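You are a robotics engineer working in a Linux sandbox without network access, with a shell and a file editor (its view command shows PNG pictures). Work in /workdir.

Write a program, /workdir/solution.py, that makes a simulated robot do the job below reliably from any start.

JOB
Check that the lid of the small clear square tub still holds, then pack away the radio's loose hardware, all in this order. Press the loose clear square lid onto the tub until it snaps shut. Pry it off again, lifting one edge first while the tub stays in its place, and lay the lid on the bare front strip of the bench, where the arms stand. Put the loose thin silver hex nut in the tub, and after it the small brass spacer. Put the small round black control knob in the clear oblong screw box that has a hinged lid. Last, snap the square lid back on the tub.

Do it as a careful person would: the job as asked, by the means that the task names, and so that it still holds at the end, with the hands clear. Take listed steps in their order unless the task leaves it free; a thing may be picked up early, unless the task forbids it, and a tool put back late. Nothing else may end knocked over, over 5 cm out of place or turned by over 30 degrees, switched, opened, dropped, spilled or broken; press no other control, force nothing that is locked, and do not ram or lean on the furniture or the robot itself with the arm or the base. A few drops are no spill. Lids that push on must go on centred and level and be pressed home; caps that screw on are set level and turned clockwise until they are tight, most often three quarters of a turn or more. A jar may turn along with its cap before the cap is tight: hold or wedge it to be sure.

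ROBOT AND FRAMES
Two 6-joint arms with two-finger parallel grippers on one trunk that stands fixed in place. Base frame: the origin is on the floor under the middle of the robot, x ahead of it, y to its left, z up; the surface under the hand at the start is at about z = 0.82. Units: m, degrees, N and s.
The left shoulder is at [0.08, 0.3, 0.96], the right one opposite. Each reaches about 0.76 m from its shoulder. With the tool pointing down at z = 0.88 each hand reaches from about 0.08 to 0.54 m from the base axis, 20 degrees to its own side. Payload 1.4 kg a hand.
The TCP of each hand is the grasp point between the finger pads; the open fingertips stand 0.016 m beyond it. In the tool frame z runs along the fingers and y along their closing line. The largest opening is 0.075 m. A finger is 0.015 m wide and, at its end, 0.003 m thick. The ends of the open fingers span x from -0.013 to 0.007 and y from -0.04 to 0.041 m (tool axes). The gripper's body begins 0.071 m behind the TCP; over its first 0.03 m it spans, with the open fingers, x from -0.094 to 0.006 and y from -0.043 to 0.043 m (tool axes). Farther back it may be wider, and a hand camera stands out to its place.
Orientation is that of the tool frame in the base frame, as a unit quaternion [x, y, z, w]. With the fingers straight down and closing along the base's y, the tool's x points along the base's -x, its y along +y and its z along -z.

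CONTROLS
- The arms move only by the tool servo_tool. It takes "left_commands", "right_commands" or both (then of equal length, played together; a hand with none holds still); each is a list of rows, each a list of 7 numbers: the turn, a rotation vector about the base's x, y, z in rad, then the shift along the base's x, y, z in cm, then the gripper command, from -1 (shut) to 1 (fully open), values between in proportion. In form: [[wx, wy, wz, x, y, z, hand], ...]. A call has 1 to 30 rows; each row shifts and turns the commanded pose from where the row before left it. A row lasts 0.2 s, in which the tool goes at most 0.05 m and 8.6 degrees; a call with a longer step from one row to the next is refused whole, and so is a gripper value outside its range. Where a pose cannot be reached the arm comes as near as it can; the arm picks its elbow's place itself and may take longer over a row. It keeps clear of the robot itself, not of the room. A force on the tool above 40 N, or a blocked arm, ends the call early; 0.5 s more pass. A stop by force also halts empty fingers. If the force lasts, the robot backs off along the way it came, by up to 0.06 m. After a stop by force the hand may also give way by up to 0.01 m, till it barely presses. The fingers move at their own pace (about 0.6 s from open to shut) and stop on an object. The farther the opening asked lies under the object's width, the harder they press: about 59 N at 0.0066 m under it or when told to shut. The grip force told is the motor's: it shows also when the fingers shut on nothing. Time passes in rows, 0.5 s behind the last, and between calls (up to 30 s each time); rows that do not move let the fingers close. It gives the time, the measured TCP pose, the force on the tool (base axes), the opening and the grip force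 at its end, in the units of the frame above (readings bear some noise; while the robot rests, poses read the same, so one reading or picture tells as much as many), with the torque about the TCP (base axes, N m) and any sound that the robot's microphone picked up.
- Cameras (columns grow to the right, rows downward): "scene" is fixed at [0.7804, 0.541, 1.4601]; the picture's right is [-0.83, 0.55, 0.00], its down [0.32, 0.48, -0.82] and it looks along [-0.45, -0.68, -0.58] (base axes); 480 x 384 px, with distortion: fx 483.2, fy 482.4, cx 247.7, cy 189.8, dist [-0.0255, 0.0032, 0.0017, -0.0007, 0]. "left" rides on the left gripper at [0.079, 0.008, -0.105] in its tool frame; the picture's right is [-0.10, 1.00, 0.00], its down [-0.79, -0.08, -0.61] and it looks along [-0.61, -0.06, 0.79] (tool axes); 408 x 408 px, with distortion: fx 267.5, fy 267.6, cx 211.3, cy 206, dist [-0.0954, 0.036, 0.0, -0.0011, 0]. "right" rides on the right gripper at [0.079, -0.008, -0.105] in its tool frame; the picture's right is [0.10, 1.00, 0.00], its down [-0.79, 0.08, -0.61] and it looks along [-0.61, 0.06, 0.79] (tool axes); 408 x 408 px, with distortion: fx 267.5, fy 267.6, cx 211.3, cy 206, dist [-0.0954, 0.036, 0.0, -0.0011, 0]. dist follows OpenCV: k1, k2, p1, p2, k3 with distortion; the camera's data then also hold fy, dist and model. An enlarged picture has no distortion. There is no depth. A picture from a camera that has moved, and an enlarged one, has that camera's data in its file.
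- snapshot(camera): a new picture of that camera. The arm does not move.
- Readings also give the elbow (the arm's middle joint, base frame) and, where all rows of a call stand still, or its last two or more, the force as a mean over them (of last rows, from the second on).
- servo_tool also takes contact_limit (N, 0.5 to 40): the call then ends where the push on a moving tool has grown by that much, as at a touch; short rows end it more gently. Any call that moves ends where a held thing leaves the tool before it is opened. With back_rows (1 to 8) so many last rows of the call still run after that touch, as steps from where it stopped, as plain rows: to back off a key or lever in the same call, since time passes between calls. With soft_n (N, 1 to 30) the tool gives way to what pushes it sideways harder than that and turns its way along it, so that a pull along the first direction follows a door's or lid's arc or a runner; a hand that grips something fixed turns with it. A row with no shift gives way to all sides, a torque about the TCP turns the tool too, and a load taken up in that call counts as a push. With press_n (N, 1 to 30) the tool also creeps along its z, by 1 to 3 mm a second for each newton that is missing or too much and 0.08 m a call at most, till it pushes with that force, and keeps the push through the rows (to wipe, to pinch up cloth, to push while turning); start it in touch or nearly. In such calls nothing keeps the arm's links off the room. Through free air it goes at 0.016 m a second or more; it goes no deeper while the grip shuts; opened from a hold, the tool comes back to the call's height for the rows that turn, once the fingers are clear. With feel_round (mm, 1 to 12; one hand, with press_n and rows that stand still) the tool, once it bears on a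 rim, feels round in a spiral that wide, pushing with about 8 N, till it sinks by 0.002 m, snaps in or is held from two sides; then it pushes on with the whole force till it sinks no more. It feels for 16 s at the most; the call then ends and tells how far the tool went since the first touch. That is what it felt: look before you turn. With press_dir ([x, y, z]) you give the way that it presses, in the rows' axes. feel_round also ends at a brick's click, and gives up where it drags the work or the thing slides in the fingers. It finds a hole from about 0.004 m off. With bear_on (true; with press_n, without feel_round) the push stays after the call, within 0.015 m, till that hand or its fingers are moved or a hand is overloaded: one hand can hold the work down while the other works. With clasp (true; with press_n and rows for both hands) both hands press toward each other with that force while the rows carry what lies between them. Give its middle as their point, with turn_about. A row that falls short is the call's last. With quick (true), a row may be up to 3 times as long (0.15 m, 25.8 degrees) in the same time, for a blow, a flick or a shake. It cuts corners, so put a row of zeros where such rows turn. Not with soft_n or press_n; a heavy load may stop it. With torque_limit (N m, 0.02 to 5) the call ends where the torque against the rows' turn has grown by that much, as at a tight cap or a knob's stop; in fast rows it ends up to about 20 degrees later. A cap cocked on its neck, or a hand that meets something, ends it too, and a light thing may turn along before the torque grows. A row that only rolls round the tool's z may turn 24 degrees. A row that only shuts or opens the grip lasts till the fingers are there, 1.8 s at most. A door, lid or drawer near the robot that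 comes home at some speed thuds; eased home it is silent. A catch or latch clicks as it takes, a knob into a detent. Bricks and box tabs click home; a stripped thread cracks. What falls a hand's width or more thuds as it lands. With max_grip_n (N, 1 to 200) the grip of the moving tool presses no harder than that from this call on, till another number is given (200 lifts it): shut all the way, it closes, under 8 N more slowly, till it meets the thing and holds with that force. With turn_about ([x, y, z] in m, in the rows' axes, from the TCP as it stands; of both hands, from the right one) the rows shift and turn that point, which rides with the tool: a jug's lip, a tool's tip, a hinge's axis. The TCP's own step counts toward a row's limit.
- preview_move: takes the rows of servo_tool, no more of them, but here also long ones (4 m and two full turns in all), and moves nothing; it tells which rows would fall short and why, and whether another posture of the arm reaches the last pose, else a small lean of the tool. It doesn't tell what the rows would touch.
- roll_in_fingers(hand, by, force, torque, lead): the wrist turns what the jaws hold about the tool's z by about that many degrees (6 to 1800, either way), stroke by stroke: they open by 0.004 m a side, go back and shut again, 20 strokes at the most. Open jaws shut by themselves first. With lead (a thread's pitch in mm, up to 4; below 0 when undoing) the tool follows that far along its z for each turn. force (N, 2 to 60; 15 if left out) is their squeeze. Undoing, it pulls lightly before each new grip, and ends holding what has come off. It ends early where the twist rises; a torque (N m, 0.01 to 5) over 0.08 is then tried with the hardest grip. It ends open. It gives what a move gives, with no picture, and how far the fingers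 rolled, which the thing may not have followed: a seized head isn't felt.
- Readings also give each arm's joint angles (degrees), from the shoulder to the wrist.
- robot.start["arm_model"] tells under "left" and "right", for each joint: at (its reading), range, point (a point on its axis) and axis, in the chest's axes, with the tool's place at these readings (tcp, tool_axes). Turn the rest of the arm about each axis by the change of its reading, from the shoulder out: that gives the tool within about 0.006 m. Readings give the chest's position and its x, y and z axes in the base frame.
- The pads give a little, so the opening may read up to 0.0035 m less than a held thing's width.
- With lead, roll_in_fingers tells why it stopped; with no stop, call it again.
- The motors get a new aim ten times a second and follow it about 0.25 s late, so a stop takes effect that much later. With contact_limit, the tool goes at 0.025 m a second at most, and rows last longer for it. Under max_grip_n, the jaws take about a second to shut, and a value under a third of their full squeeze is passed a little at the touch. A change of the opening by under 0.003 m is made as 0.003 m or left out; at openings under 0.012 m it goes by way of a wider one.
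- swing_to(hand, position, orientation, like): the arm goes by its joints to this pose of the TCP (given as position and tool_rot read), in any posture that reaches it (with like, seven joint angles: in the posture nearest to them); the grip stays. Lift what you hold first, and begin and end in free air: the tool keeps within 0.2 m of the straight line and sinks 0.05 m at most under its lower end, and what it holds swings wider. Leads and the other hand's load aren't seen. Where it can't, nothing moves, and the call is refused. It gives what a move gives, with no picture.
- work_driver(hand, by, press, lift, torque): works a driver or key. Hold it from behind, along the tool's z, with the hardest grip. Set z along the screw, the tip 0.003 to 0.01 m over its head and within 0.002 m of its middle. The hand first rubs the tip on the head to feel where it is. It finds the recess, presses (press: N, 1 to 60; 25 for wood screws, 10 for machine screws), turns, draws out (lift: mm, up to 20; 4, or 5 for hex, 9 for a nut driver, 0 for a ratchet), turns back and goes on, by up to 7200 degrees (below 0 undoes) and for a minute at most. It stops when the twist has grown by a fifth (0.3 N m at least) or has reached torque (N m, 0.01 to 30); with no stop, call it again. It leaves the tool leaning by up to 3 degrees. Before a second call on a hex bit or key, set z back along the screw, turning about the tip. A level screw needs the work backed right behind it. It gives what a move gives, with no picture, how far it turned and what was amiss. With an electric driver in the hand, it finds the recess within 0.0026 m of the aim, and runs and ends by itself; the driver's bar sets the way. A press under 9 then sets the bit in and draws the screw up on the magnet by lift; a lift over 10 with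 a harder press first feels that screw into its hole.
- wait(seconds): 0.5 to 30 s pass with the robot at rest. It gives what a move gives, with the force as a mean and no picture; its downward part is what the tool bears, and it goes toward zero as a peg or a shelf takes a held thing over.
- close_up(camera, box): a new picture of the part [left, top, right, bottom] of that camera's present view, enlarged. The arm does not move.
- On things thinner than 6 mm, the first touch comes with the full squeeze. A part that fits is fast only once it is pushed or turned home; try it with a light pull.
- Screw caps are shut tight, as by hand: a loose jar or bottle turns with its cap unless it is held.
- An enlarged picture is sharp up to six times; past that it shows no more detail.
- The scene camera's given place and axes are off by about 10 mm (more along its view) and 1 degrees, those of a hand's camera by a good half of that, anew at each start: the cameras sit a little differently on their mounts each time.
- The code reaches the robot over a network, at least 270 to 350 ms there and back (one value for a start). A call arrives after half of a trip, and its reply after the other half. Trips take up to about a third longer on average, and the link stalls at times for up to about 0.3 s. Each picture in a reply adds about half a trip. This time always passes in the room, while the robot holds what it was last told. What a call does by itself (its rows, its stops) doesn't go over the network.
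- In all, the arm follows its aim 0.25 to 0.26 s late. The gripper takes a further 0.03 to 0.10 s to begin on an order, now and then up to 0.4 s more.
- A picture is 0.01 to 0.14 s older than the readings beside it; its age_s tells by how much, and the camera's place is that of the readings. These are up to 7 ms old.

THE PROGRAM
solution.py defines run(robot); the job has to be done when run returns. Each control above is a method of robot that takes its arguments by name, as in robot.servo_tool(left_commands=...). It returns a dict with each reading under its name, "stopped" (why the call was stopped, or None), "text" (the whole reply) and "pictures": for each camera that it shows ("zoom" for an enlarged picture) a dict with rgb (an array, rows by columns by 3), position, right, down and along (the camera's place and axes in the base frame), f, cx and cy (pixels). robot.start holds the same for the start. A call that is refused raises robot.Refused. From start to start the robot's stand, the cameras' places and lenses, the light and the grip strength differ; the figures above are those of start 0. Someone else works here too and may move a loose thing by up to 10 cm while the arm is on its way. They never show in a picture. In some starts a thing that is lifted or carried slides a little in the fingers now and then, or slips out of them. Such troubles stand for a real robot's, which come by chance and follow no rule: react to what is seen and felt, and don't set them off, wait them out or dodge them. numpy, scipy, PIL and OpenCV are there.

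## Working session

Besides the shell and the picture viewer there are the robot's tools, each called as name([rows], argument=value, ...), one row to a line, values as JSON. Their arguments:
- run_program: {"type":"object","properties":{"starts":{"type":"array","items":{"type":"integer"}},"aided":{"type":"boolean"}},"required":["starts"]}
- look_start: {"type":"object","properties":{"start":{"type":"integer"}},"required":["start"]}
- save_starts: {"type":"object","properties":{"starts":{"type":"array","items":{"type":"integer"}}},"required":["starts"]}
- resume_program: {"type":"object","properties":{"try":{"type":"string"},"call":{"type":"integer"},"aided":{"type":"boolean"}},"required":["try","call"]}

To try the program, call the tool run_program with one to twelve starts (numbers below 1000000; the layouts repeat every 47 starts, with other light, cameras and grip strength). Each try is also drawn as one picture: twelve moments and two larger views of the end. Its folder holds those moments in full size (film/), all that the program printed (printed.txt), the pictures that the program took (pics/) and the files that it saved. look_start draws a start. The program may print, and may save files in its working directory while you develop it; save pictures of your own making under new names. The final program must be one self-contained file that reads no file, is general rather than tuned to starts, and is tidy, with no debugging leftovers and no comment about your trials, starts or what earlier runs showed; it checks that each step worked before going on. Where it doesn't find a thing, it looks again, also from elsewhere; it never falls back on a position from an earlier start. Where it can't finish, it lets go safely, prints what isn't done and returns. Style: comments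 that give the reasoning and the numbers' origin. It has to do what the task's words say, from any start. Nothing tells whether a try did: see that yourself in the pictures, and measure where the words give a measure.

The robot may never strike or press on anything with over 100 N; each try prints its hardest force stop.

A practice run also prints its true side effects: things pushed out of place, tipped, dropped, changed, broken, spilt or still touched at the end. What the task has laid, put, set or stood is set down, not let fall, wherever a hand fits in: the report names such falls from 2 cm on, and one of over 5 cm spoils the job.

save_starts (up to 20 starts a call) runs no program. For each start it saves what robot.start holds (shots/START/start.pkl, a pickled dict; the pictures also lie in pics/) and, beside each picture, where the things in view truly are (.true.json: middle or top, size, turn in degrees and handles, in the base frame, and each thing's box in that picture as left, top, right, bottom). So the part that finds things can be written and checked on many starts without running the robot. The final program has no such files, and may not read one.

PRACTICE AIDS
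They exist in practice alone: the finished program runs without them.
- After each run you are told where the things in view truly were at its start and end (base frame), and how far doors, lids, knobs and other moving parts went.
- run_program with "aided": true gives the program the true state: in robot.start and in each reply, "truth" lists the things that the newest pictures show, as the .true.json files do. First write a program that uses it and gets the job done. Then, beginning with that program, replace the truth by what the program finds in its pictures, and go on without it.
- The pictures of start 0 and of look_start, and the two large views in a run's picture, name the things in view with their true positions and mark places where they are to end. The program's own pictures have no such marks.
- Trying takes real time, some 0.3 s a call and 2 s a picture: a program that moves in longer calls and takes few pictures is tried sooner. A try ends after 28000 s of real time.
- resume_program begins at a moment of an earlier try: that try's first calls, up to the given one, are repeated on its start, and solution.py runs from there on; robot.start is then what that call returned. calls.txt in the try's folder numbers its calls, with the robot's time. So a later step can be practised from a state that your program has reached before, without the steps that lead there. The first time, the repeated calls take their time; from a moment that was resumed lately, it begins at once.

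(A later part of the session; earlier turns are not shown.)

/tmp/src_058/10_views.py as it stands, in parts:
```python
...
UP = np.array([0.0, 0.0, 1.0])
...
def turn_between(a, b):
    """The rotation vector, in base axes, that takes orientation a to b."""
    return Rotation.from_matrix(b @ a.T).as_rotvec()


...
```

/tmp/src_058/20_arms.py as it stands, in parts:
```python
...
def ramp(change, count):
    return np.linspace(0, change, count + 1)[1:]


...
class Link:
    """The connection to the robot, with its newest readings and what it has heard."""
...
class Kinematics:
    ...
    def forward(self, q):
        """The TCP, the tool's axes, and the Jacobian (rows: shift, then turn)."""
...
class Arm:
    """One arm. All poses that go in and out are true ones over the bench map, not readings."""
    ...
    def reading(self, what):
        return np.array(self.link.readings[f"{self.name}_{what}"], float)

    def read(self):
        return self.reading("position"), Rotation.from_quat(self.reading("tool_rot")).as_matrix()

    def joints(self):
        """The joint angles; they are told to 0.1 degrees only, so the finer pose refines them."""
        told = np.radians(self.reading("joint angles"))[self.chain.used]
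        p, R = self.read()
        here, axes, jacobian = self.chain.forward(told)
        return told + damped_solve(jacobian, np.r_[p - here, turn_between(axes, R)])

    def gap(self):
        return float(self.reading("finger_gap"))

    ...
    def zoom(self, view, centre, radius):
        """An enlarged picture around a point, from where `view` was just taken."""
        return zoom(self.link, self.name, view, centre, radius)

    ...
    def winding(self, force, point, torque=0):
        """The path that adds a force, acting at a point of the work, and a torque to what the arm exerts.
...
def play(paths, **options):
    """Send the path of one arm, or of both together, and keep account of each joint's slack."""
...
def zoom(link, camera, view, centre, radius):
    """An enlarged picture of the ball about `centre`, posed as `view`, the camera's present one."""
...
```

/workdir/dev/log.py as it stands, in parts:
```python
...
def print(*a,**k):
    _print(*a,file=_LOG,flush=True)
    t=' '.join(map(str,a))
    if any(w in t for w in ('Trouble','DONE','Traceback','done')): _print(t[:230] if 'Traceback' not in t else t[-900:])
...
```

```bash
cd /workdir && python3 - <<'EOF'
import glob,re,cv2,numpy as np
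fs=sorted(glob.glob('runs/061_start507/pics/*zoom.png'))
cv2.imwrite('/tmp/p.png',np.hstack([cv2.resize(i,(int(i.shape[1]*500/i.shape[0]),500)) for i in map(cv2.imread,fs)]))
EOF
for r in 048_start577215 037_start28; do sed -n '/STEP 2/,/swing/p' runs/$r/log.txt | grep -E "push|HEARD|grip 0" | cut -c1-200; echo; done
```

```text
   #97 187s grip 0 gap 62.1 l [474.  -12.2 853.1] h-88 l45 tip17.6 F [-0.3  0.6  0.8]
   #98 193s grip 0 gap 63.4 r [475.1 -63.7 846.2] h92 l47 tip11.1 F [-2.6 -1.9  0.4]
   #99 194s push r [475.  -63.2 846.3] h92 l47 tip11.2 F[-3.7 -1.8  0. ] T[1.  1.9 1. ] g63.4 | l [474.2 -12.5 853.5] h-88 l45 tip17.9 F[1.2 0.8 1.9] T[ 0.3 -2.5 -0.2] g62.1 
   #100 196s push r [475.7 -63.8 846.5] h92 l47 tip11.5 F[-3.5 -1.  -0.8] T[0.2 3.3 0.3] g63.4 | l [474.  -12.6 853.2] h-88 l45 tip17.7 F[3.2 0.  1. ] T[ 1.3 -3.4  0. ] g62.1 
   #101 197s push r [475.5 -63.1 846.7] h92 l47 tip11.7 F[-0.4 -0.4  0. ] T[-0.3  6.   1.4] g63.4 | l [473.9 -12.9 853.3] h-88 l45 tip17.8 F[ 6.7 -2.1  1.8] T[ 1.2 -4.5 -1.5] g62.1 
   #102 199s push r [475.9 -63.2 846.7] h92 l47 tip11.7 F[-3.3 -1.  -0.6] T[0.7 6.4 0.5] g63.4 | l [473.7 -12.6 853. ] h-87 l45 tip17.5 F[-0.2  0.5  1.1] T[-0.1 -6.9  0.3] g62.1 
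   #103 200s push r [476.1 -63.1 846.7] h92 l47 tip11.7 F[-1.  -0.7 -0.4] T[0.1 9.4 0.4] g63.4 | l [473.3 -12.3 852.9] h-88 l45 tip17.4 F[0.3 1.1 0.8] T[ 0.1 -9.3 -0.4] g62.1 
   #104 202s push r [476.5 -63.2 846.7] h92 l47 tip11.7 F[-2.5 -0.9 -0.6] T[-0.6 10.3  1. ] g63.4 | l [473.1 -12.5 852.9] h-87 l45 tip17.4 F[ 4.9 -1.5  2.3] T[ 1.6 -9.6 -1.5] g62.1 
   #105 203s push r [477.2 -63.7 847.1] h92 l47 tip12.1 F[-4.4 -0.8 -1. ] T[-0.1 12.   1.3] g63.4 | l [472.1 -12.2 852.5] h-87 l45 tip16.9 F[ 4.5 -0.6  1.5] T[  1.1 -11.5  -1.2] g62.1 
   #106 204s HEARD pop
   #106 204s push r [479.7 -63.3 847.1] h95 l47 tip12.1 F[-5.  -2.   5.7] T[-0.1  3.9  1.7] g61.4 | l [472.4 -10.9 857.5] h-84 l46 tip22.1 F[ 0.6  1.2 -0.3] T[ 3.  -2.8  0. ] g62.1 

   #111 202s grip 0 gap 62.1 l [470.2 -13.4 854.6] h-90 l45 tip19.0 F [-3.9  1.8  0.6]
   #112 208s grip 0 gap 63.7 r [471.1 -63.1 844.3] h90 l47 tip9.2 F [-5.8 -1.7  0.8]
   #113 210s push r [471.1 -62.9 844.4] h90 l47 tip9.4 F[8.8 0.1 2.7] T[-1.2 -2.4  0.1] g63.7 | l [470.3 -13.5 854.6] h-90 l45 tip19.0 F[-3.1  2.2  2. ] T[ 0.1  1.3 -0.4] g62.1 
   #114 211s push r [469.7 -63.4 844. ] h90 l47 tip8.9 F[-1.7 -1.4  2.3] T[-0.1 -4.5  0.9] g63.7 | l [470.6 -13.5 854.8] h-90 l45 tip19.2 F[-2.1  2.   0. ] T[-0.1  3.8 -0.2] g62.1 
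   #115 213s push r [469.5 -63.5 844. ] h90 l47 tip8.9 F[ 2.  -0.4  2.6] T[-0.9 -7.   0.5] g63.7 | l [470.9 -13.5 855.1] h-90 l45 tip19.5 F[1.3 0.4 0.4] T[-0.1  6.8 -1.2] g62.1 
   #116 214s push r [469.1 -63.4 844. ] h90 l47 tip9.0 F[ 0.  -0.6  2.4] T[ 0.3 -6.9  0.4] g63.7 | l [471.3 -13.3 855.6] h-90 l45 tip20.0 F[ 5.9 -2.5 -0.3] T[ 0.6  9.2 -0.5] g62.1 
   #117 216s push r [469.  -63.3 844. ] h90 l47 tip9.0 F[ 3.  -0.2  3.4] T[-1.5 -9.   0.2] g63.7 | l [471.8 -12.6 855. ] h-90 l45 tip19.4 F[-2.7  1.9  0.5] T[-0.2  8.4 -0.2] g62.1 
   #118 217s push r [468.7 -63.2 844.1] h90 l47 tip9.1 F[ 2.4 -1.   2.1] T[  0.  -11.6   0.4] g63.7 | l [472.2 -12.3 855.3] h-90 l45 tip19.7 F[ 2.5 -1.  -0.2] T[ 0.4 11.4 -0.1] g62.1 
   #119 218s push r [468.5 -63.5 844.1] h90 l47 tip9.1 F[ 3.2 -1.2  2. ] T[ -0.4 -12.5   0.5] g63.7 | l [472.5 -12.7 855.2] h-90 l45 tip19.6 F[-0.2  0.   1.5] T[-0.3 12.7  0. ] g62.1 
   #120 220s HEARD pop
   #120 220s push r [467.5 -68.9 844.3] h86 l47 tip9.4 F[ 5.4 -1.1  5.2] T[ 1.3 -2.6 -0.5] g61.4 | l [477.  -17.5 861. ] h-93 l45 tip25.5 F[-6.8  3.2 -2.2] T[ 2.2  0.6 -1.6] g62.1 
```

View /tmp/p.png

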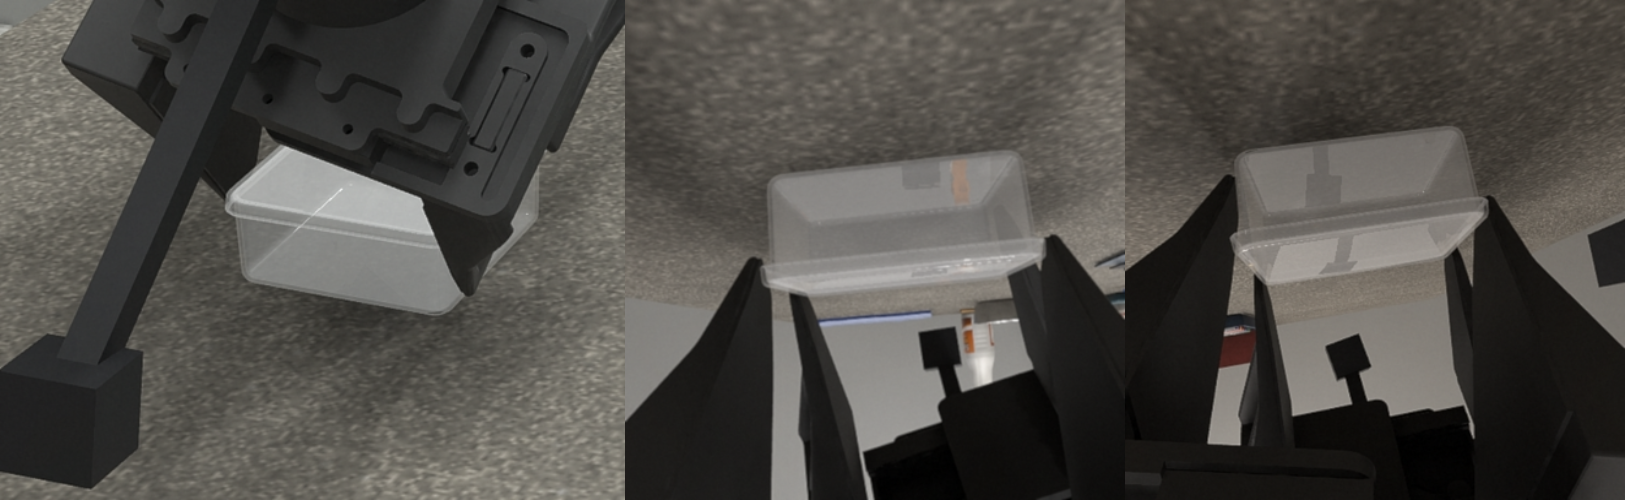

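```bash
cd /workdir && cat > solution.py <<'EOF'
import numpy as np
def show(r,tag):
    print(tag,'t',r['time_s'],r['stopped'],r.get('heard'))
    for h in('left','right'):
        print('  ',h,r[h+'_position'],r[h+'_tool_rot'],'gap',r[h+'_finger_gap'],'grip',r[h+'_grip_force'],'F',r[h+'_wrist_force'],'T',r[h+'_wrist_torque'])
def truth(r):
    for t in r.get('truth') or []:
        if t['name'] in('clear nut tub','clear tub lid'): print('    ',{k:v for k,v in t.items() if k not in('box',)})
def run(robot):
    show(robot.start,'reply')
    r=robot.wait(seconds=0.5); show(r,'start')
    r=robot.close_up(camera='scene',box=[108,230,208,310]); truth(r)
    robot.close_up(camera='right',box=[114,130,204,220])
    robot.close_up(camera='right',box=[234,110,324,200])
EOF
```

```text
(no output)
```

resume_program(try="runs/058_start507", call=113, aided=true)

```text
start 507: the program ran to its end; ended at 203 s after 4 calls; force stops 0; side effects: nut tub is still touched; tub lid is still touched; picture: runs/062_start507/film.png
truly, at the start (base frame, m): clear nut tub middle [0.47, -0.04, 0.832], turned -90.0 degrees; thin hex nut middle [0.495, -0.22, 0.821], turned -90.0 degrees; brass spacer middle [0.515, 0.08, 0.823], turned -90.0 degrees; spare control knob middle [0.59, 0.14, 0.827], turned -90.0 degrees; clear screw box middle [0.773, -0.014, 0.834], turned -72.0 degrees; clear tub lid middle [0.4, 0.08, 0.822], turned -90.0 degrees; black AA cell middle [0.605, 0.41, 0.829], turned 2.0 degrees; tester's sliding jaw middle [0.634, 0.286, 0.842], slid to -0.0 (shut 0.0, open 0.006); purple AA cell middle [0.605, 0.43, 0.829], turned 0.0 degrees; cell tester middle [0.649, 0.32, 0.833], turned -90.0 degrees; orange AA cell middle [0.605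, 0.45, 0.829], turned -2.0 degrees; blue cell tray middle [0.605, 0.46, 0.827], turned -90.0 degrees; red AA cell middle [0.605, 0.47, 0.829], turned 2.0 degrees; battery pack middle [0.655, -0.207, 0.829], turned -89.0 degrees; back cover middle [0.66, -0.216, 0.824], turned -89.0 degrees; blue AA cell middle [0.605, 0.49, 0.829], turned 0.0 degrees
truly, at the end (base frame, m): clear nut tub middle [0.471, -0.042, 0.833], turned -90.0 degrees; thin hex nut middle [0.495, -0.22, 0.821], turned -90.0 degrees; brass spacer middle [0.515, 0.08, 0.823], turned -90.0 degrees; spare control knob middle [0.59, 0.14, 0.827], turned -90.0 degrees; clear screw box middle [0.773, -0.014, 0.834], turned -72.0 degrees; clear tub lid middle [0.471, -0.042, 0.843], turned -89.0 degrees; white battery wire middle [0.632, -0.134, 0.842]; black battery wire middle [0.634, -0.134, 0.843]; open radio middle [0.66, -0.044, 0.845], turned -90.0 degrees; battery pack middle [0.655, -0.207, 0.829], turned -89.0 degrees; back cover middle [0.66, -0.216, 0.824], turned -89.0 degrees; silicone work mat middle [0.718, -0.108, 0.822], turned -87.0 degrees; silver hex key middle [0.753, -0.157, 0.822], turned 71.0 degrees; dark hex key middle [0.754, -0.18, 0.822], turned -122.0 degrees; tester's sliding jaw middle [0.634, 0.286, 0.842], slid to -0.0 (shut 0.0, open 0.006); clear screw box lid middle [0.809, -0.002, 0.876], turned to 95.0 degrees (shut 0.0, open 175.0)
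truly, parts that move: tester's sliding jaw slides from 0 (shut) to 6 (open) mm: -0 at the start, -0 to -0 on the way, -0 at the end; clear screw box lid turns from 0 (shut) to 175 (open) degrees: 95 at the start, 95 to 95 on the way, 95 at the end
reply t 199.9 None None
   left [0.4727, -0.0081, 0.8555] [0.634, 0.67, -0.273, 0.274] gap 0.0621 grip 51.7 F [-2.4, 2.3, -2.1] T [0.12, 1.21, -0.01]
   right [0.4704, -0.0639, 0.8441] [-0.631, 0.67, 0.343, 0.19] gap 0.0632 grip 30.9 F [1.6, -1.2, 6.0] T [0.14, -1.17, 0.11]
start t 201.2 None None
   left [0.4725, -0.0083, 0.8556] [0.635, 0.669, -0.273, 0.274] gap 0.0621 grip 52.0 F [-1.5, 0.9, -3.4] T [0.15, 1.18, -0.02]
   right [0.4703, -0.0639, 0.8441] [-0.631, 0.67, 0.343, 0.19] gap 0.0632 grip 30.0 F [-0.6, -1.0, 6.1] T [0.15, -1.26, 0.14]
     {'name': 'clear nut tub', 'centre': [0.471, -0.042, 0.833], 'size': [0.06, 0.06, 0.024], 'yaw': -90.0, 'tilt': 1, 'foot_top_z': [0.82, 0.845]}
     {'name': 'clear tub lid', 'centre': [0.471, -0.042, 0.843], 'size': [0.063, 0.063, 0.005], 'yaw': -89.0, 'tilt': 1, 'foot_top_z': [0.841, 0.846]}
```

resume_program(try="runs/058_start507", call=114, aided=true)

```text
start 507: the program ran to its end; ended at 205 s after 4 calls; force stops 0; side effects: nut tub is still touched; tub lid is still touched; picture: runs/063_start507/film.png
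truly, at the start (base frame, m): clear nut tub middle [0.47, -0.04, 0.832], turned -90.0 degrees; thin hex nut middle [0.495, -0.22, 0.821], turned -90.0 degrees; brass spacer middle [0.515, 0.08, 0.823], turned -90.0 degrees; spare control knob middle [0.59, 0.14, 0.827], turned -90.0 degrees; clear screw box middle [0.773, -0.014, 0.834], turned -72.0 degrees; clear tub lid middle [0.4, 0.08, 0.822], turned -90.0 degrees; black AA cell middle [0.605, 0.41, 0.829], turned 2.0 degrees; tester's sliding jaw middle [0.634, 0.286, 0.842], slid to -0.0 (shut 0.0, open 0.006); purple AA cell middle [0.605, 0.43, 0.829], turned 0.0 degrees; cell tester middle [0.649, 0.32, 0.833], turned -90.0 degrees; orange AA cell middle [0.605, 0.45, 0.829], turned -2.0 degrees; blue cell tray middle [0.605, 0.46, 0.827], turned -90.0 degrees; red AA cell middle [0.605, 0.47, 0.829], turned 2.0 degrees; battery pack middle [0.655, -0.207, 0.829], turned -89.0 degrees; back cover middle [0.66, -0.216, 0.824], turned -89.0 degrees; blue AA cell middle [0.605, 0.49, 0.829], turned 0.0 degrees
truly, at the end (base frame, m): clear nut tub middle [0.471, -0.042, 0.833], turned -90.0 degrees; thin hex nut middle [0.495, -0.22, 0.821], turned -90.0 degrees; brass spacer middle [0.515, 0.08, 0.823], turned -90.0 degrees; spare control knob middle [0.59, 0.14, 0.827], turned -90.0 degrees; clear screw box middle [0.773, -0.014, 0.834], turned -72.0 degrees; clear tub lid middle [0.471, -0.042, 0.844], turned -89.0 degrees; white battery wire middle [0.632, -0.134, 0.842]; black battery wire middle [0.634, -0.134, 0.843]; open radio middle [0.66, -0.044, 0.845], turned -90.0 degrees; battery pack middle [0.655, -0.207, 0.829], turned -89.0 degrees; back cover middle [0.66, -0.216, 0.824], turned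 -89.0 degrees; silicone work mat middle [0.718, -0.108, 0.822], turned -87.0 degrees; silver hex key middle [0.753, -0.157, 0.822], turned 71.0 degrees; dark hex key middle [0.754, -0.18, 0.822], turned -122.0 degrees; tester's sliding jaw middle [0.634, 0.286, 0.842], slid to -0.0 (shut 0.0, open 0.006); clear screw box lid middle [0.809, -0.002, 0.876], turned to 95.0 degrees (shut 0.0, open 175.0)
truly, parts that move: tester's sliding jaw slides from 0 (shut) to 6 (open) mm: -0 at the start, -0 to -0 on the way, -0 at the end; clear screw box lid turns from 0 (shut) to 175 (open) degrees: 95 at the start, 95 to 95 on the way, 95 at the end
reply t 201.8 stopped in row 3 (left hand): the arm was blocked; the commanded pose is now the measured one None
   left [0.4705, -0.0084, 0.8556] [0.633, 0.669, -0.28, 0.272] gap 0.0621 grip 51.7 F [2.1, 0.1, 0.3] T [0.07, 0.19, 0.04]
   right [0.4735, -0.0637, 0.8462] [-0.635, 0.664, 0.341, 0.2] gap 0.0632 grip 29.5 F [-2.3, -1.9, 1.4] T [0.07, -0.21, 0.08]
start t 203.1 None None
   left [0.4705, -0.0085, 0.8556] [0.634, 0.668, -0.28, 0.272] gap 0.0621 grip 52.0 F [0.8, -0.3, -0.6] T [0.06, 0.17, 0.04]
   right [0.4735, -0.0638, 0.8463] [-0.635, 0.664, 0.342, 0.199] gap 0.0632 grip 29.2 F [-1.6, -0.7, 0.1] T [0.08, -0.23, 0.08]
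     {'name': 'clear nut tub', 'centre': [0.471, -0.042, 0.833], 'size': [0.06, 0.06, 0.024], 'yaw': -90.0, 'tilt': 2, 'foot_top_z': [0.82, 0.847]}
     {'name': 'clear tub lid', 'centre': [0.471, -0.042, 0.844], 'size': [0.063, 0.063, 0.005], 'yaw': -89.0, 'tilt': 2, 'foot_top_z': [0.84, 0.848]}
```

```bash
cd /workdir && python3 - <<'EOF'
import glob,re,cv2,numpy as np
fs=sorted(glob.glob('runs/062_start507/pics/*zoom.png'))
cv2.imwrite('/tmp/p.png',np.hstack([cv2.resize(i,(int(i.shape[1]*450/i.shape[0]),450)) for i in map(cv2.imread,fs)]))
EOF
grep -h STOPPED runs/*/log.txt | sed 's/.*STOPPED//' | sed 's/[0-9.]\+/N/g' | sort | uniq -c
```

```text
      2  stopped in row N (left hand): the force on the tool passed its limit at N N (the readings are from after the stop); the commanded pose is now the measured one
      3  stopped in row N (right hand): the held thing left the tool; the commanded pose is now the measured one
```

View /tmp/p.png

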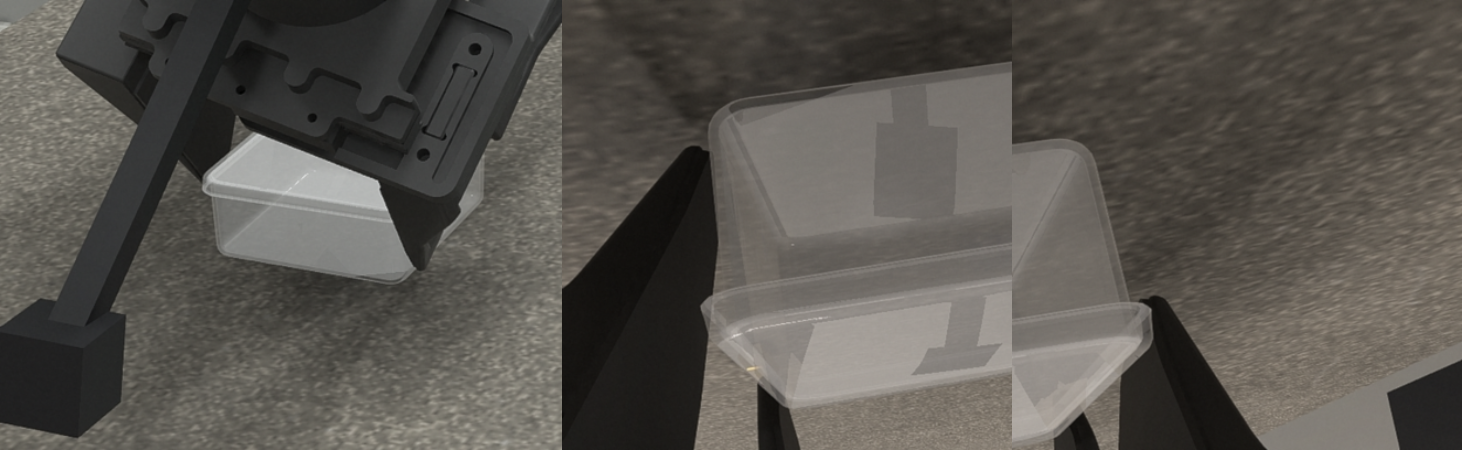

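```bash
cd /workdir && cat > dev/pryprobe.py <<'EOF'
import pickle
np.set_printoptions(precision=1, suppress=True, linewidth=200)
def setup(robot,start):
    link=Link(robot); link.readings={**pickle.load(open(f'/workdir/shots/{start}/start.pkl','rb')),**{k:v for k,v in robot.start.items() if k!='pictures'}}
    L,R=[Arm(n,link,None) for n in('left','right')]
    for a in (L,R): a.opening=0
    return link,L,R
def step(link,L,R,rim,pull,twist,tag='',rows=None):
    paths={R:R.winding(-pull,rim,-twist),L:L.winding(pull,rim,twist)}
    if rows: paths={a:ramp(p[-1],rows) for a,p in paths.items()}
    cmd={a:a.joints()+a.slack+p[-1] for a,p in paths.items()}; st=''
    try: play(paths)
    except Failed as e: st=str(e)[:45]
    s=''
    for a in (L,R):
        p,Rm,_=a.chain.forward(cmd[a]); p0,R0=a.read()
        s+=f" |{a.name[0]} lag {np.linalg.norm(p-p0)*1e3:.0f}mm {np.degrees(np.linalg.norm(turn_between(R0,Rm))):.1f}d q{np.degrees(cmd[a]-a.joints())} T{a.reading('wrist_torque')[1]:.2f} Fz{a.reading('wrist_force')[2]:.0f} g{a.gap()*1e3:.1f}"
    print(tag,s,st,'POP' if 'pop' in link.heard else '')
    return st or 'pop' in link.heard
EOF
cat src/10_views.py src/20_arms.py dev/pryprobe.py > solution.py; cat >> solution.py <<'EOF'
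def run(robot):
    link,L,R=setup(robot,507)
    edge=np.array([-1.,0,0]); axis=np.cross(edge,UP); rim=np.array([.471,-.038,.844])+edge*.03
    for i in range(20):
        if step(link,L,R,rim,UP*0,axis*(0.3 if i<3 else 0.1),str(i)): break
EOF
```

```text
(no output)
```

resume_program(try="runs/058_start507", call=114, aided=true)

```text
start 507: the program ran to its end; ended at 225 s after 16 calls; force stops 0; side effects: nut tub is still touched; tub lid is still touched; picture: runs/064_start507/film.png
truly, at the start (base frame, m): clear nut tub middle [0.47, -0.04, 0.832], turned -90.0 degrees; thin hex nut middle [0.495, -0.22, 0.821], turned -90.0 degrees; brass spacer middle [0.515, 0.08, 0.823], turned -90.0 degrees; spare control knob middle [0.59, 0.14, 0.827], turned -90.0 degrees; clear screw box middle [0.773, -0.014, 0.834], turned -72.0 degrees; clear tub lid middle [0.4, 0.08, 0.822], turned -90.0 degrees; black AA cell middle [0.605, 0.41, 0.829], turned 2.0 degrees; tester's sliding jaw middle [0.634, 0.286, 0.842], slid to -0.0 (shut 0.0, open 0.006); purple AA cell middle [0.605, 0.43, 0.829], turned 0.0 degrees; cell tester middle [0.649, 0.32, 0.833], turned -90.0 degrees; orange AA cell middle [0.605, 0.45, 0.829], turned -2.0 degrees; blue cell tray middle [0.605, 0.46, 0.827], turned -90.0 degrees; red AA cell middle [0.605, 0.47, 0.829], turned 2.0 degrees; battery pack middle [0.655, -0.207, 0.829], turned -89.0 degrees; back cover middle [0.66, -0.216, 0.824], turned -89.0 degrees; blue AA cell middle [0.605, 0.49, 0.829], turned 0.0 degrees
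truly, at the end (base frame, m): clear nut tub middle [0.473, -0.038, 0.834], turned -88.0 degrees; thin hex nut middle [0.495, -0.22, 0.821], turned -90.0 degrees; brass spacer middle [0.515, 0.08, 0.823], turned -90.0 degrees; spare control knob middle [0.59, 0.14, 0.827], turned -90.0 degrees; clear screw box middle [0.773, -0.014, 0.834], turned -72.0 degrees; clear tub lid middle [0.473, -0.038, 0.845], turned -87.0 degrees; white battery wire middle [0.632, -0.134, 0.842]; black battery wire middle [0.634, -0.134, 0.843]; open radio middle [0.66, -0.044, 0.845], turned -90.0 degrees; battery pack middle [0.655, -0.207, 0.829], turned -89.0 degrees; back cover middle [0.66, -0.216, 0.824], turned -89.0 degrees; silicone work mat middle [0.718, -0.108, 0.822], turned -87.0 degrees; silver hex key middle [0.753, -0.157, 0.822], turned 71.0 degrees; dark hex key middle [0.754, -0.18, 0.822], turned -122.0 degrees; tester's sliding jaw middle [0.634, 0.286, 0.842], slid to -0.0 (shut 0.0, open 0.006); clear screw box lid middle [0.809, -0.002, 0.876], turned to 95.0 degrees (shut 0.0, open 175.0)
truly, parts that move: tester's sliding jaw slides from 0 (shut) to 6 (open) mm: -0 at the start, -0 to -0 on the way, -0 at the end; clear screw box lid turns from 0 (shut) to 175 (open) degrees: 95 at the start, 95 to 95 on the way, 95 at the end
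0  |l lag 12mm 3.4d q[ 0.1  0.4  0.2  1.9 -0.7  1.1] T-0.13 Fz0 g62.1 |r lag 11mm 3.6d q[-0.1 -0.4 -0.1 -2.2  0.5 -1.1] T0.09 Fz-0 g63.2  
1  |l lag 21mm 6.3d q[ 0.1  0.6  0.2  3.6 -1.3  2.2] T-0.31 Fz0 g62.1 |r lag 21mm 6.6d q[-0.  -0.7 -0.4 -3.7  1.  -2.1] T0.17 Fz-0 g62.9  
2  |l lag 29mm 8.6d q[ 0.1  0.7  0.5  4.9 -2.   2.9] T-0.43 Fz0 g62.1 |r lag 29mm 9.0d q[-0.1 -0.8 -0.5 -5.3  1.4 -2.8] T0.29 Fz-1 g62.9  
3  |l lag 32mm 9.4d q[ 0.2  0.8  0.6  5.4 -2.1  3.2] T-0.40 Fz1 g62.1 |r lag 31mm 9.8d q[-0.1 -0.9 -0.5 -5.8  1.5 -3.2] T0.35 Fz1 g62.6  
4  |l lag 35mm 9.9d q[ 0.2  0.9  0.8  5.7 -2.4  2.9] T-0.39 Fz1 g62.1 |r lag 34mm 10.2d q[-0.2 -0.8 -0.7 -6.3  1.5 -3.1] T0.43 Fz1 g62.1  
5  |l lag 38mm 10.8d q[ 0.2  1.   0.7  6.4 -2.7  3.3] T-0.56 Fz1 g62.1 |r lag 36mm 11.0d q[-0.2 -0.9 -0.5 -6.9  1.5 -3.4] T0.53 Fz1 g62.1  
6  |l lag 40mm 11.6d q[ 0.3  1.   0.8  6.7 -2.8  3.7] T-0.50 Fz0 g62.1 |r lag 39mm 11.8d q[-0.2 -0.9 -0.6 -7.5  1.7 -3.4] T0.44 Fz-1 g62.1  
7  |l lag 43mm 12.3d q[ 0.3  1.   1.2  6.7 -3.2  4. ] T-0.63 Fz0 g62.1 |r lag 42mm 12.7d q[-0.2 -0.9 -0.7 -7.9  1.8 -3.9] T0.62 Fz-1 g62.1  
8  |l lag 45mm 13.0d q[ 0.4  1.   1.3  6.8 -3.4  4.5] T-0.72 Fz-1 g62.1 |r lag 44mm 13.5d q[-0.3 -1.1 -0.6 -8.5  1.9 -4.1] T0.60 Fz-0 g62.1  
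9  |l lag 48mm 14.0d q[ 0.4  1.2  1.1  7.7 -3.7  4.6] T-0.79 Fz-0 g62.1 |r lag 47mm 14.4d q[-0.3 -1.2 -0.5 -9.2  2.  -4.4] T0.80 Fz0 g62.1  
10  |l lag 51mm 14.8d q[ 0.4  1.1  1.4  7.8 -4.   5.1] T-0.84 Fz1 g62.1 |r lag 50mm 15.1d q[-0.3 -1.  -1.  -9.2  2.2 -4.9] T0.84 Fz1 g62.1  
11  |l lag 53mm 15.6d q[ 0.4  1.3  1.2  8.7 -4.2  5.2] T-0.85 Fz0 g62.1 |r lag 53mm 15.8d q[-0.3 -1.1 -1.  -9.8  2.3 -5. ] T0.93 Fz1 g62.1  
12  |l lag 56mm 16.4d q[ 0.4  1.4  1.4  9.1 -4.5  5.2] T-0.92 Fz-1 g62.1 |r lag 56mm 16.6d q[ -0.4  -1.2  -0.9 -10.5   2.4  -5. ] T0.96 Fz0 g62.1  
13  |l lag 59mm 17.2d q[ 0.5  1.3  1.7  9.3 -4.6  5.7] T-0.99 Fz1 g62.1 |r lag 59mm 17.5d q[ -0.4  -1.2  -1.  -11.    2.6  -5.4] T0.88 Fz0 g62.1  
14  |l lag 62mm 18.1d q[ 0.5  1.4  1.7 10.  -4.9  6. ] T-1.11 Fz-0 g62.1 |r lag 61mm 18.4d q[ -0.4  -1.4  -0.9 -11.6   2.7  -5.7] T0.95 Fz-1 g62.1  
15  |l lag 69mm 20.0d q[ 0.6  1.4  1.9 11.1 -5.2  6.6] T-0.02 Fz-0 g62.1 |r lag 66mm 20.1d q[ -0.5  -1.6  -0.7 -12.7   3.3  -6.3] T0.03 Fz0 g62.1 stopped in row 3 (left hand): the arm was blo
```

```bash
cd /workdir && sed -i 's/edge=np.array(\[-1.,0,0\])/edge=np.array([1.,0,0])/' solution.py && tail -5 solution.py
```

```text
def run(robot):
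    link,L,R=setup(robot,507)
    edge=np.array([1.,0,0]); axis=np.cross(edge,UP); rim=np.array([.471,-.038,.844])+edge*.03
    for i in range(20):
        if step(link,L,R,rim,UP*0,axis*(0.3 if i<3 else 0.1),str(i)): break
```

resume_program(try="runs/058_start507", call=114, aided=true)

```text
start 507: the program ran to its end; ended at 207 s after 3 calls; force stops 0; side effects: nut tub is still touched; tub lid is still touched; picture: runs/065_start507/film.png
truly, at the start (base frame, m): clear nut tub middle [0.47, -0.04, 0.832], turned -90.0 degrees; thin hex nut middle [0.495, -0.22, 0.821], turned -90.0 degrees; brass spacer middle [0.515, 0.08, 0.823], turned -90.0 degrees; spare control knob middle [0.59, 0.14, 0.827], turned -90.0 degrees; clear screw box middle [0.773, -0.014, 0.834], turned -72.0 degrees; clear tub lid middle [0.4, 0.08, 0.822], turned -90.0 degrees; black AA cell middle [0.605, 0.41, 0.829], turned 2.0 degrees; tester's sliding jaw middle [0.634, 0.286, 0.842], slid to -0.0 (shut 0.0, open 0.006); purple AA cell middle [0.605, 0.43, 0.829], turned 0.0 degrees; cell tester middle [0.649, 0.32, 0.833], turned -90.0 degrees; orange AA cell middle [0.605, 0.45, 0.829], turned -2.0 degrees; blue cell tray middle [0.605, 0.46, 0.827], turned -90.0 degrees; red AA cell middle [0.605, 0.47, 0.829], turned 2.0 degrees; battery pack middle [0.655, -0.207, 0.829], turned -89.0 degrees; back cover middle [0.66, -0.216, 0.824], turned -89.0 degrees; blue AA cell middle [0.605, 0.49, 0.829], turned 0.0 degrees
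truly, at the end (base frame, m): clear nut tub middle [0.471, -0.045, 0.834], turned -93.0 degrees; thin hex nut middle [0.495, -0.22, 0.821], turned -90.0 degrees; brass spacer middle [0.515, 0.08, 0.823], turned -90.0 degrees; spare control knob middle [0.59, 0.14, 0.827], turned -90.0 degrees; clear screw box middle [0.773, -0.014, 0.834], turned -72.0 degrees; clear tub lid middle [0.473, -0.046, 0.847], turned -92.0 degrees; white battery wire middle [0.632, -0.134, 0.842]; black battery wire middle [0.634, -0.134, 0.843]; open radio middle [0.66, -0.044, 0.845], turned -90.0 degrees; battery pack middle [0.655, -0.207, 0.829], turned -89.0 degrees; back cover middle [0.66, -0.216, 0.824], turned -89.0 degrees; silicone work mat middle [0.718, -0.108, 0.822], turned -87.0 degrees; silver hex key middle [0.753, -0.157, 0.822], turned 71.0 degrees; dark hex key middle [0.754, -0.18, 0.822], turned -122.0 degrees; clear screw box lid middle [0.809, -0.002, 0.876], turned to 95.0 degrees (shut 0.0, open 175.0); tester's sliding jaw middle [0.634, 0.286, 0.842], slid to -0.0 (shut 0.0, open 0.006)
truly, parts that move: tester's sliding jaw slides from 0 (shut) to 6 (open) mm: -0 at the start, -0 to -0 on the way, -0 at the end; clear screw box lid turns from 0 (shut) to 175 (open) degrees: 95 at the start, 95 to 95 on the way, 95 at the end
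0  |l lag 12mm 3.4d q[-0.  -0.4 -0.4 -1.6  0.8 -1.2] T0.47 Fz-2 g62.1 |r lag 10mm 3.3d q[ 0.   0.2  0.7  1.2 -0.6  1.4] T-0.50 Fz1 g63.2  
1  |l lag 20mm 6.1d q[ 0.2 -0.5 -0.5 -3.   1.7 -2.4] T0.92 Fz0 g62.1 |r lag 19mm 6.3d q[ 0.   0.5  1.   2.6 -1.2  2.5] T-0.90 Fz1 g62.9  
2  |l lag 26mm 6.0d q[-0.1 -0.6 -0.6 -4.2  2.3 -0.3] T0.24 Fz0 g62.1 |r lag 26mm 6.9d q[ 0.4  0.7  1.1  4.3 -1.5  0.9] T-0.23 Fz0 g61.0  POP
```

```bash
cd /workdir && cat src/10_views.py src/20_arms.py dev/pryprobe.py > solution.py; cat >> solution.py <<'EOF'
def run(robot):
    link,L,R=setup(robot,507)
    y=L.read()[1][:,1]; edge=np.r_[y[:2],0]*np.sign(y[0]); edge/=np.linalg.norm(edge)
    ry=R.read()[1][:,1]; 
    if (ry@edge)*ry[2]>0: edge=-edge      # the holder's low pad is under the rising edge
    axis=np.cross(edge,UP); rim=(L.read()[0]+R.read()[0])/2+edge*.03; rim[2]=.844
    print(edge*100)
    for i in range(16):
        if step(link,L,R,rim,UP*0,axis*0.2,str(i)): break
EOF
```

```text
(no output)
```

resume_program(try="runs/058_start507", call=105, aided=true)

```text
start 507: the program ran to its end; ended at 197 s after 5 calls; force stops 0; side effects: nut tub is still touched; tub lid is still touched; picture: runs/066_start507/film.png
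truly, at the start (base frame, m): clear nut tub middle [0.47, -0.04, 0.832], turned -90.0 degrees; thin hex nut middle [0.495, -0.22, 0.821], turned -90.0 degrees; brass spacer middle [0.515, 0.08, 0.823], turned -90.0 degrees; spare control knob middle [0.59, 0.14, 0.827], turned -90.0 degrees; clear screw box middle [0.773, -0.014, 0.834], turned -72.0 degrees; clear tub lid middle [0.4, 0.08, 0.822], turned -90.0 degrees; black AA cell middle [0.605, 0.41, 0.829], turned 2.0 degrees; tester's sliding jaw middle [0.634, 0.286, 0.842], slid to -0.0 (shut 0.0, open 0.006); purple AA cell middle [0.605, 0.43, 0.829], turned 0.0 degrees; cell tester middle [0.649, 0.32, 0.833], turned -90.0 degrees; orange AA cell middle [0.605, 0.45, 0.829], turned -2.0 degrees; blue cell tray middle [0.605, 0.46, 0.827], turned -90.0 degrees; red AA cell middle [0.605, 0.47, 0.829], turned 2.0 degrees; battery pack middle [0.655, -0.207, 0.829], turned -89.0 degrees; back cover middle [0.66, -0.216, 0.824], turned -89.0 degrees; blue AA cell middle [0.605, 0.49, 0.829], turned 0.0 degrees
truly, at the end (base frame, m): clear nut tub middle [0.471, -0.043, 0.833], turned -91.0 degrees; thin hex nut middle [0.495, -0.22, 0.821], turned -90.0 degrees; brass spacer middle [0.515, 0.08, 0.823], turned -90.0 degrees; spare control knob middle [0.59, 0.14, 0.827], turned -90.0 degrees; clear screw box middle [0.773, -0.014, 0.834], turned -72.0 degrees; clear tub lid middle [0.472, -0.043, 0.845], turned -90.0 degrees; white battery wire middle [0.632, -0.134, 0.842]; black battery wire middle [0.634, -0.134, 0.843]; open radio middle [0.66, -0.044, 0.845], turned -90.0 degrees; battery pack middle [0.655, -0.207, 0.829], turned -89.0 degrees; back cover middle [0.66, -0.216, 0.824], turned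 -89.0 degrees; silicone work mat middle [0.718, -0.108, 0.822], turned -87.0 degrees; silver hex key middle [0.753, -0.157, 0.822], turned 71.0 degrees; dark hex key middle [0.754, -0.18, 0.822], turned -122.0 degrees; tester's sliding jaw middle [0.634, 0.286, 0.842], slid to -0.0 (shut 0.0, open 0.006); clear screw box lid middle [0.809, -0.002, 0.876], turned to 95.0 degrees (shut 0.0, open 175.0)
truly, parts that move: tester's sliding jaw slides from 0 (shut) to 6 (open) mm: -0 at the start, -0 to -0 on the way, -0 at the end; clear screw box lid turns from 0 (shut) to 175 (open) degrees: 95 at the start, 95 to 95 on the way, 95 at the end
[99.8  5.8  0. ]
0  |l lag 8mm 2.4d q[ 0.1 -0.2 -0.3 -1.1  0.6 -1. ] T0.09 Fz-0 g62.1 |r lag 7mm 2.5d q[ 0.   0.2  0.3  1.1 -0.3  1.1] T-0.20 Fz2 g63.5  
1  |l lag 14mm 4.3d q[-0.  -0.5 -0.2 -2.2  1.2 -1.7] T0.52 Fz1 g62.1 |r lag 13mm 4.4d q[-0.   0.4  0.6  1.9 -0.6  1.8] T-0.50 Fz4 g63.5  
2  |l lag 20mm 6.1d q[ 0.1 -0.6 -0.5 -3.   1.7 -2.5] T0.48 Fz-0 g62.1 |r lag 19mm 6.3d q[-0.   0.6  0.6  3.1 -0.9  2.4] T-0.57 Fz2 g63.5  
3  |l lag 26mm 7.8d q[ 0.1 -0.7 -0.7 -3.8  2.  -3.2] T0.82 Fz2 g62.1 |r lag 24mm 8.3d q[-0.   0.5  1.   3.9 -1.2  3.4] T-0.98 Fz4 g63.2  
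4  |l lag 29mm 7.5d q[ 0.  -0.6 -0.7 -4.7  2.4 -1.6] T0.23 Fz2 g62.1 |r lag 29mm 8.8d q[ 0.2  0.4  1.5  4.8 -1.4  2.5] T-0.32 Fz3 g62.1  POP
```

resume_program(try="runs/058_start507", call=146, aided=true)

```text
start 507: the program ran to its end; ended at 273 s after 8 calls; force stops 0; side effects: nut tub is still touched; tub lid is still touched; picture: runs/067_start507/film.png
truly, at the start (base frame, m): clear nut tub middle [0.47, -0.04, 0.832], turned -90.0 degrees; thin hex nut middle [0.495, -0.22, 0.821], turned -90.0 degrees; brass spacer middle [0.515, 0.08, 0.823], turned -90.0 degrees; spare control knob middle [0.59, 0.14, 0.827], turned -90.0 degrees; clear screw box middle [0.773, -0.014, 0.834], turned -72.0 degrees; clear tub lid middle [0.4, 0.08, 0.822], turned -90.0 degrees; black AA cell middle [0.605, 0.41, 0.829], turned 2.0 degrees; tester's sliding jaw middle [0.634, 0.286, 0.842], slid to -0.0 (shut 0.0, open 0.006); purple AA cell middle [0.605, 0.43, 0.829], turned 0.0 degrees; cell tester middle [0.649, 0.32, 0.833], turned -90.0 degrees; orange AA cell middle [0.605, 0.45, 0.829], turned -2.0 degrees; blue cell tray middle [0.605, 0.46, 0.827], turned -90.0 degrees; red AA cell middle [0.605, 0.47, 0.829], turned 2.0 degrees; battery pack middle [0.655, -0.207, 0.829], turned -89.0 degrees; back cover middle [0.66, -0.216, 0.824], turned -89.0 degrees; blue AA cell middle [0.605, 0.49, 0.829], turned 0.0 degrees
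truly, at the end (base frame, m): clear nut tub middle [0.469, -0.046, 0.834], turned -97.0 degrees; thin hex nut middle [0.495, -0.22, 0.821], turned -90.0 degrees; brass spacer middle [0.515, 0.08, 0.823], turned -90.0 degrees; spare control knob middle [0.59, 0.14, 0.827], turned -90.0 degrees; clear screw box middle [0.773, -0.014, 0.834], turned -72.0 degrees; clear tub lid middle [0.471, -0.047, 0.848], turned -96.0 degrees; white battery wire middle [0.632, -0.134, 0.842]; black battery wire middle [0.634, -0.134, 0.843]; open radio middle [0.66, -0.044, 0.845], turned -90.0 degrees; battery pack middle [0.655, -0.207, 0.829], turned -89.0 degrees; back cover middle [0.66, -0.216, 0.824], turned -89.0 degrees; silicone work mat middle [0.718, -0.108, 0.822], turned -87.0 degrees; silver hex key middle [0.753, -0.157, 0.822], turned 71.0 degrees; dark hex key middle [0.754, -0.18, 0.822], turned -122.0 degrees; clear screw box lid middle [0.809, -0.002, 0.876], turned to 95.0 degrees (shut 0.0, open 175.0); tester's sliding jaw middle [0.634, 0.286, 0.842], slid to -0.0 (shut 0.0, open 0.006)
truly, parts that move: tester's sliding jaw slides from 0 (shut) to 6 (open) mm: -0 at the start, -0 to -0 on the way, -0 at the end; clear screw box lid turns from 0 (shut) to 175 (open) degrees: 95 at the start, 95 to 95 on the way, 95 at the end
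[100.   -1.5   0. ]
0  |l lag 8mm 2.4d q[ 0.  -0.1 -0.5 -1.   0.6 -1. ] T0.20 Fz-1 g62.1 |r lag 8mm 2.4d q[-0.   0.   0.6  0.8 -0.4  1.1] T-0.33 Fz2 g63.7  
1  |l lag 15mm 4.4d q[ 0.1 -0.4 -0.4 -2.1  1.  -1.7] T0.37 Fz-1 g62.1 |r lag 13mm 4.3d q[ 0.   0.3  0.6  1.8 -0.7  1.8] T-0.52 Fz2 g63.7  
2  |l lag 21mm 6.1d q[ 0.1 -0.4 -0.8 -2.9  1.5 -2.4] T0.58 Fz-1 g62.1 |r lag 19mm 6.3d q[ 0.   0.5  0.7  2.9 -1.   2.5] T-0.71 Fz2 g63.5  
3  |l lag 27mm 8.0d q[-0.  -0.6 -0.8 -4.1  1.7 -3.2] T0.71 Fz-0 g62.1 |r lag 24mm 8.1d q[ 0.   0.6  0.9  3.9 -1.4  3.2] T-0.88 Fz1 g63.5  
4  |l lag 33mm 9.9d q[ 0.1 -0.6 -1.  -4.9  2.3 -4. ] T0.87 Fz-0 g62.1 |r lag 29mm 10.1d q[-0.   0.7  1.   5.  -1.6  4. ] T-0.95 Fz2 g63.5  
5  |l lag 40mm 11.7d q[-0.  -0.6 -1.1 -6.2  2.4 -4.7] T1.08 Fz-1 g62.1 |r lag 35mm 12.0d q[-0.   0.9  1.   6.3 -1.9  4.5] T-1.00 Fz3 g63.5  
6  |l lag 46mm 13.5d q[ 0.  -0.8 -1.  -7.5  2.9 -5.2] T1.30 Fz-0 g62.1 |r lag 40mm 13.9d q[-0.1  1.   1.2  7.3 -2.3  5.2] T-1.26 Fz3 g63.5  
7  |l lag 45mm 11.0d q[-0.3 -0.6 -1.1 -7.6  3.2 -1.7] T0.29 Fz0 g62.1 |r lag 44mm 12.6d q[ 0.8  1.1  1.2  8.1 -1.9  2.6] T-0.36 Fz3 g61.3  POP
```

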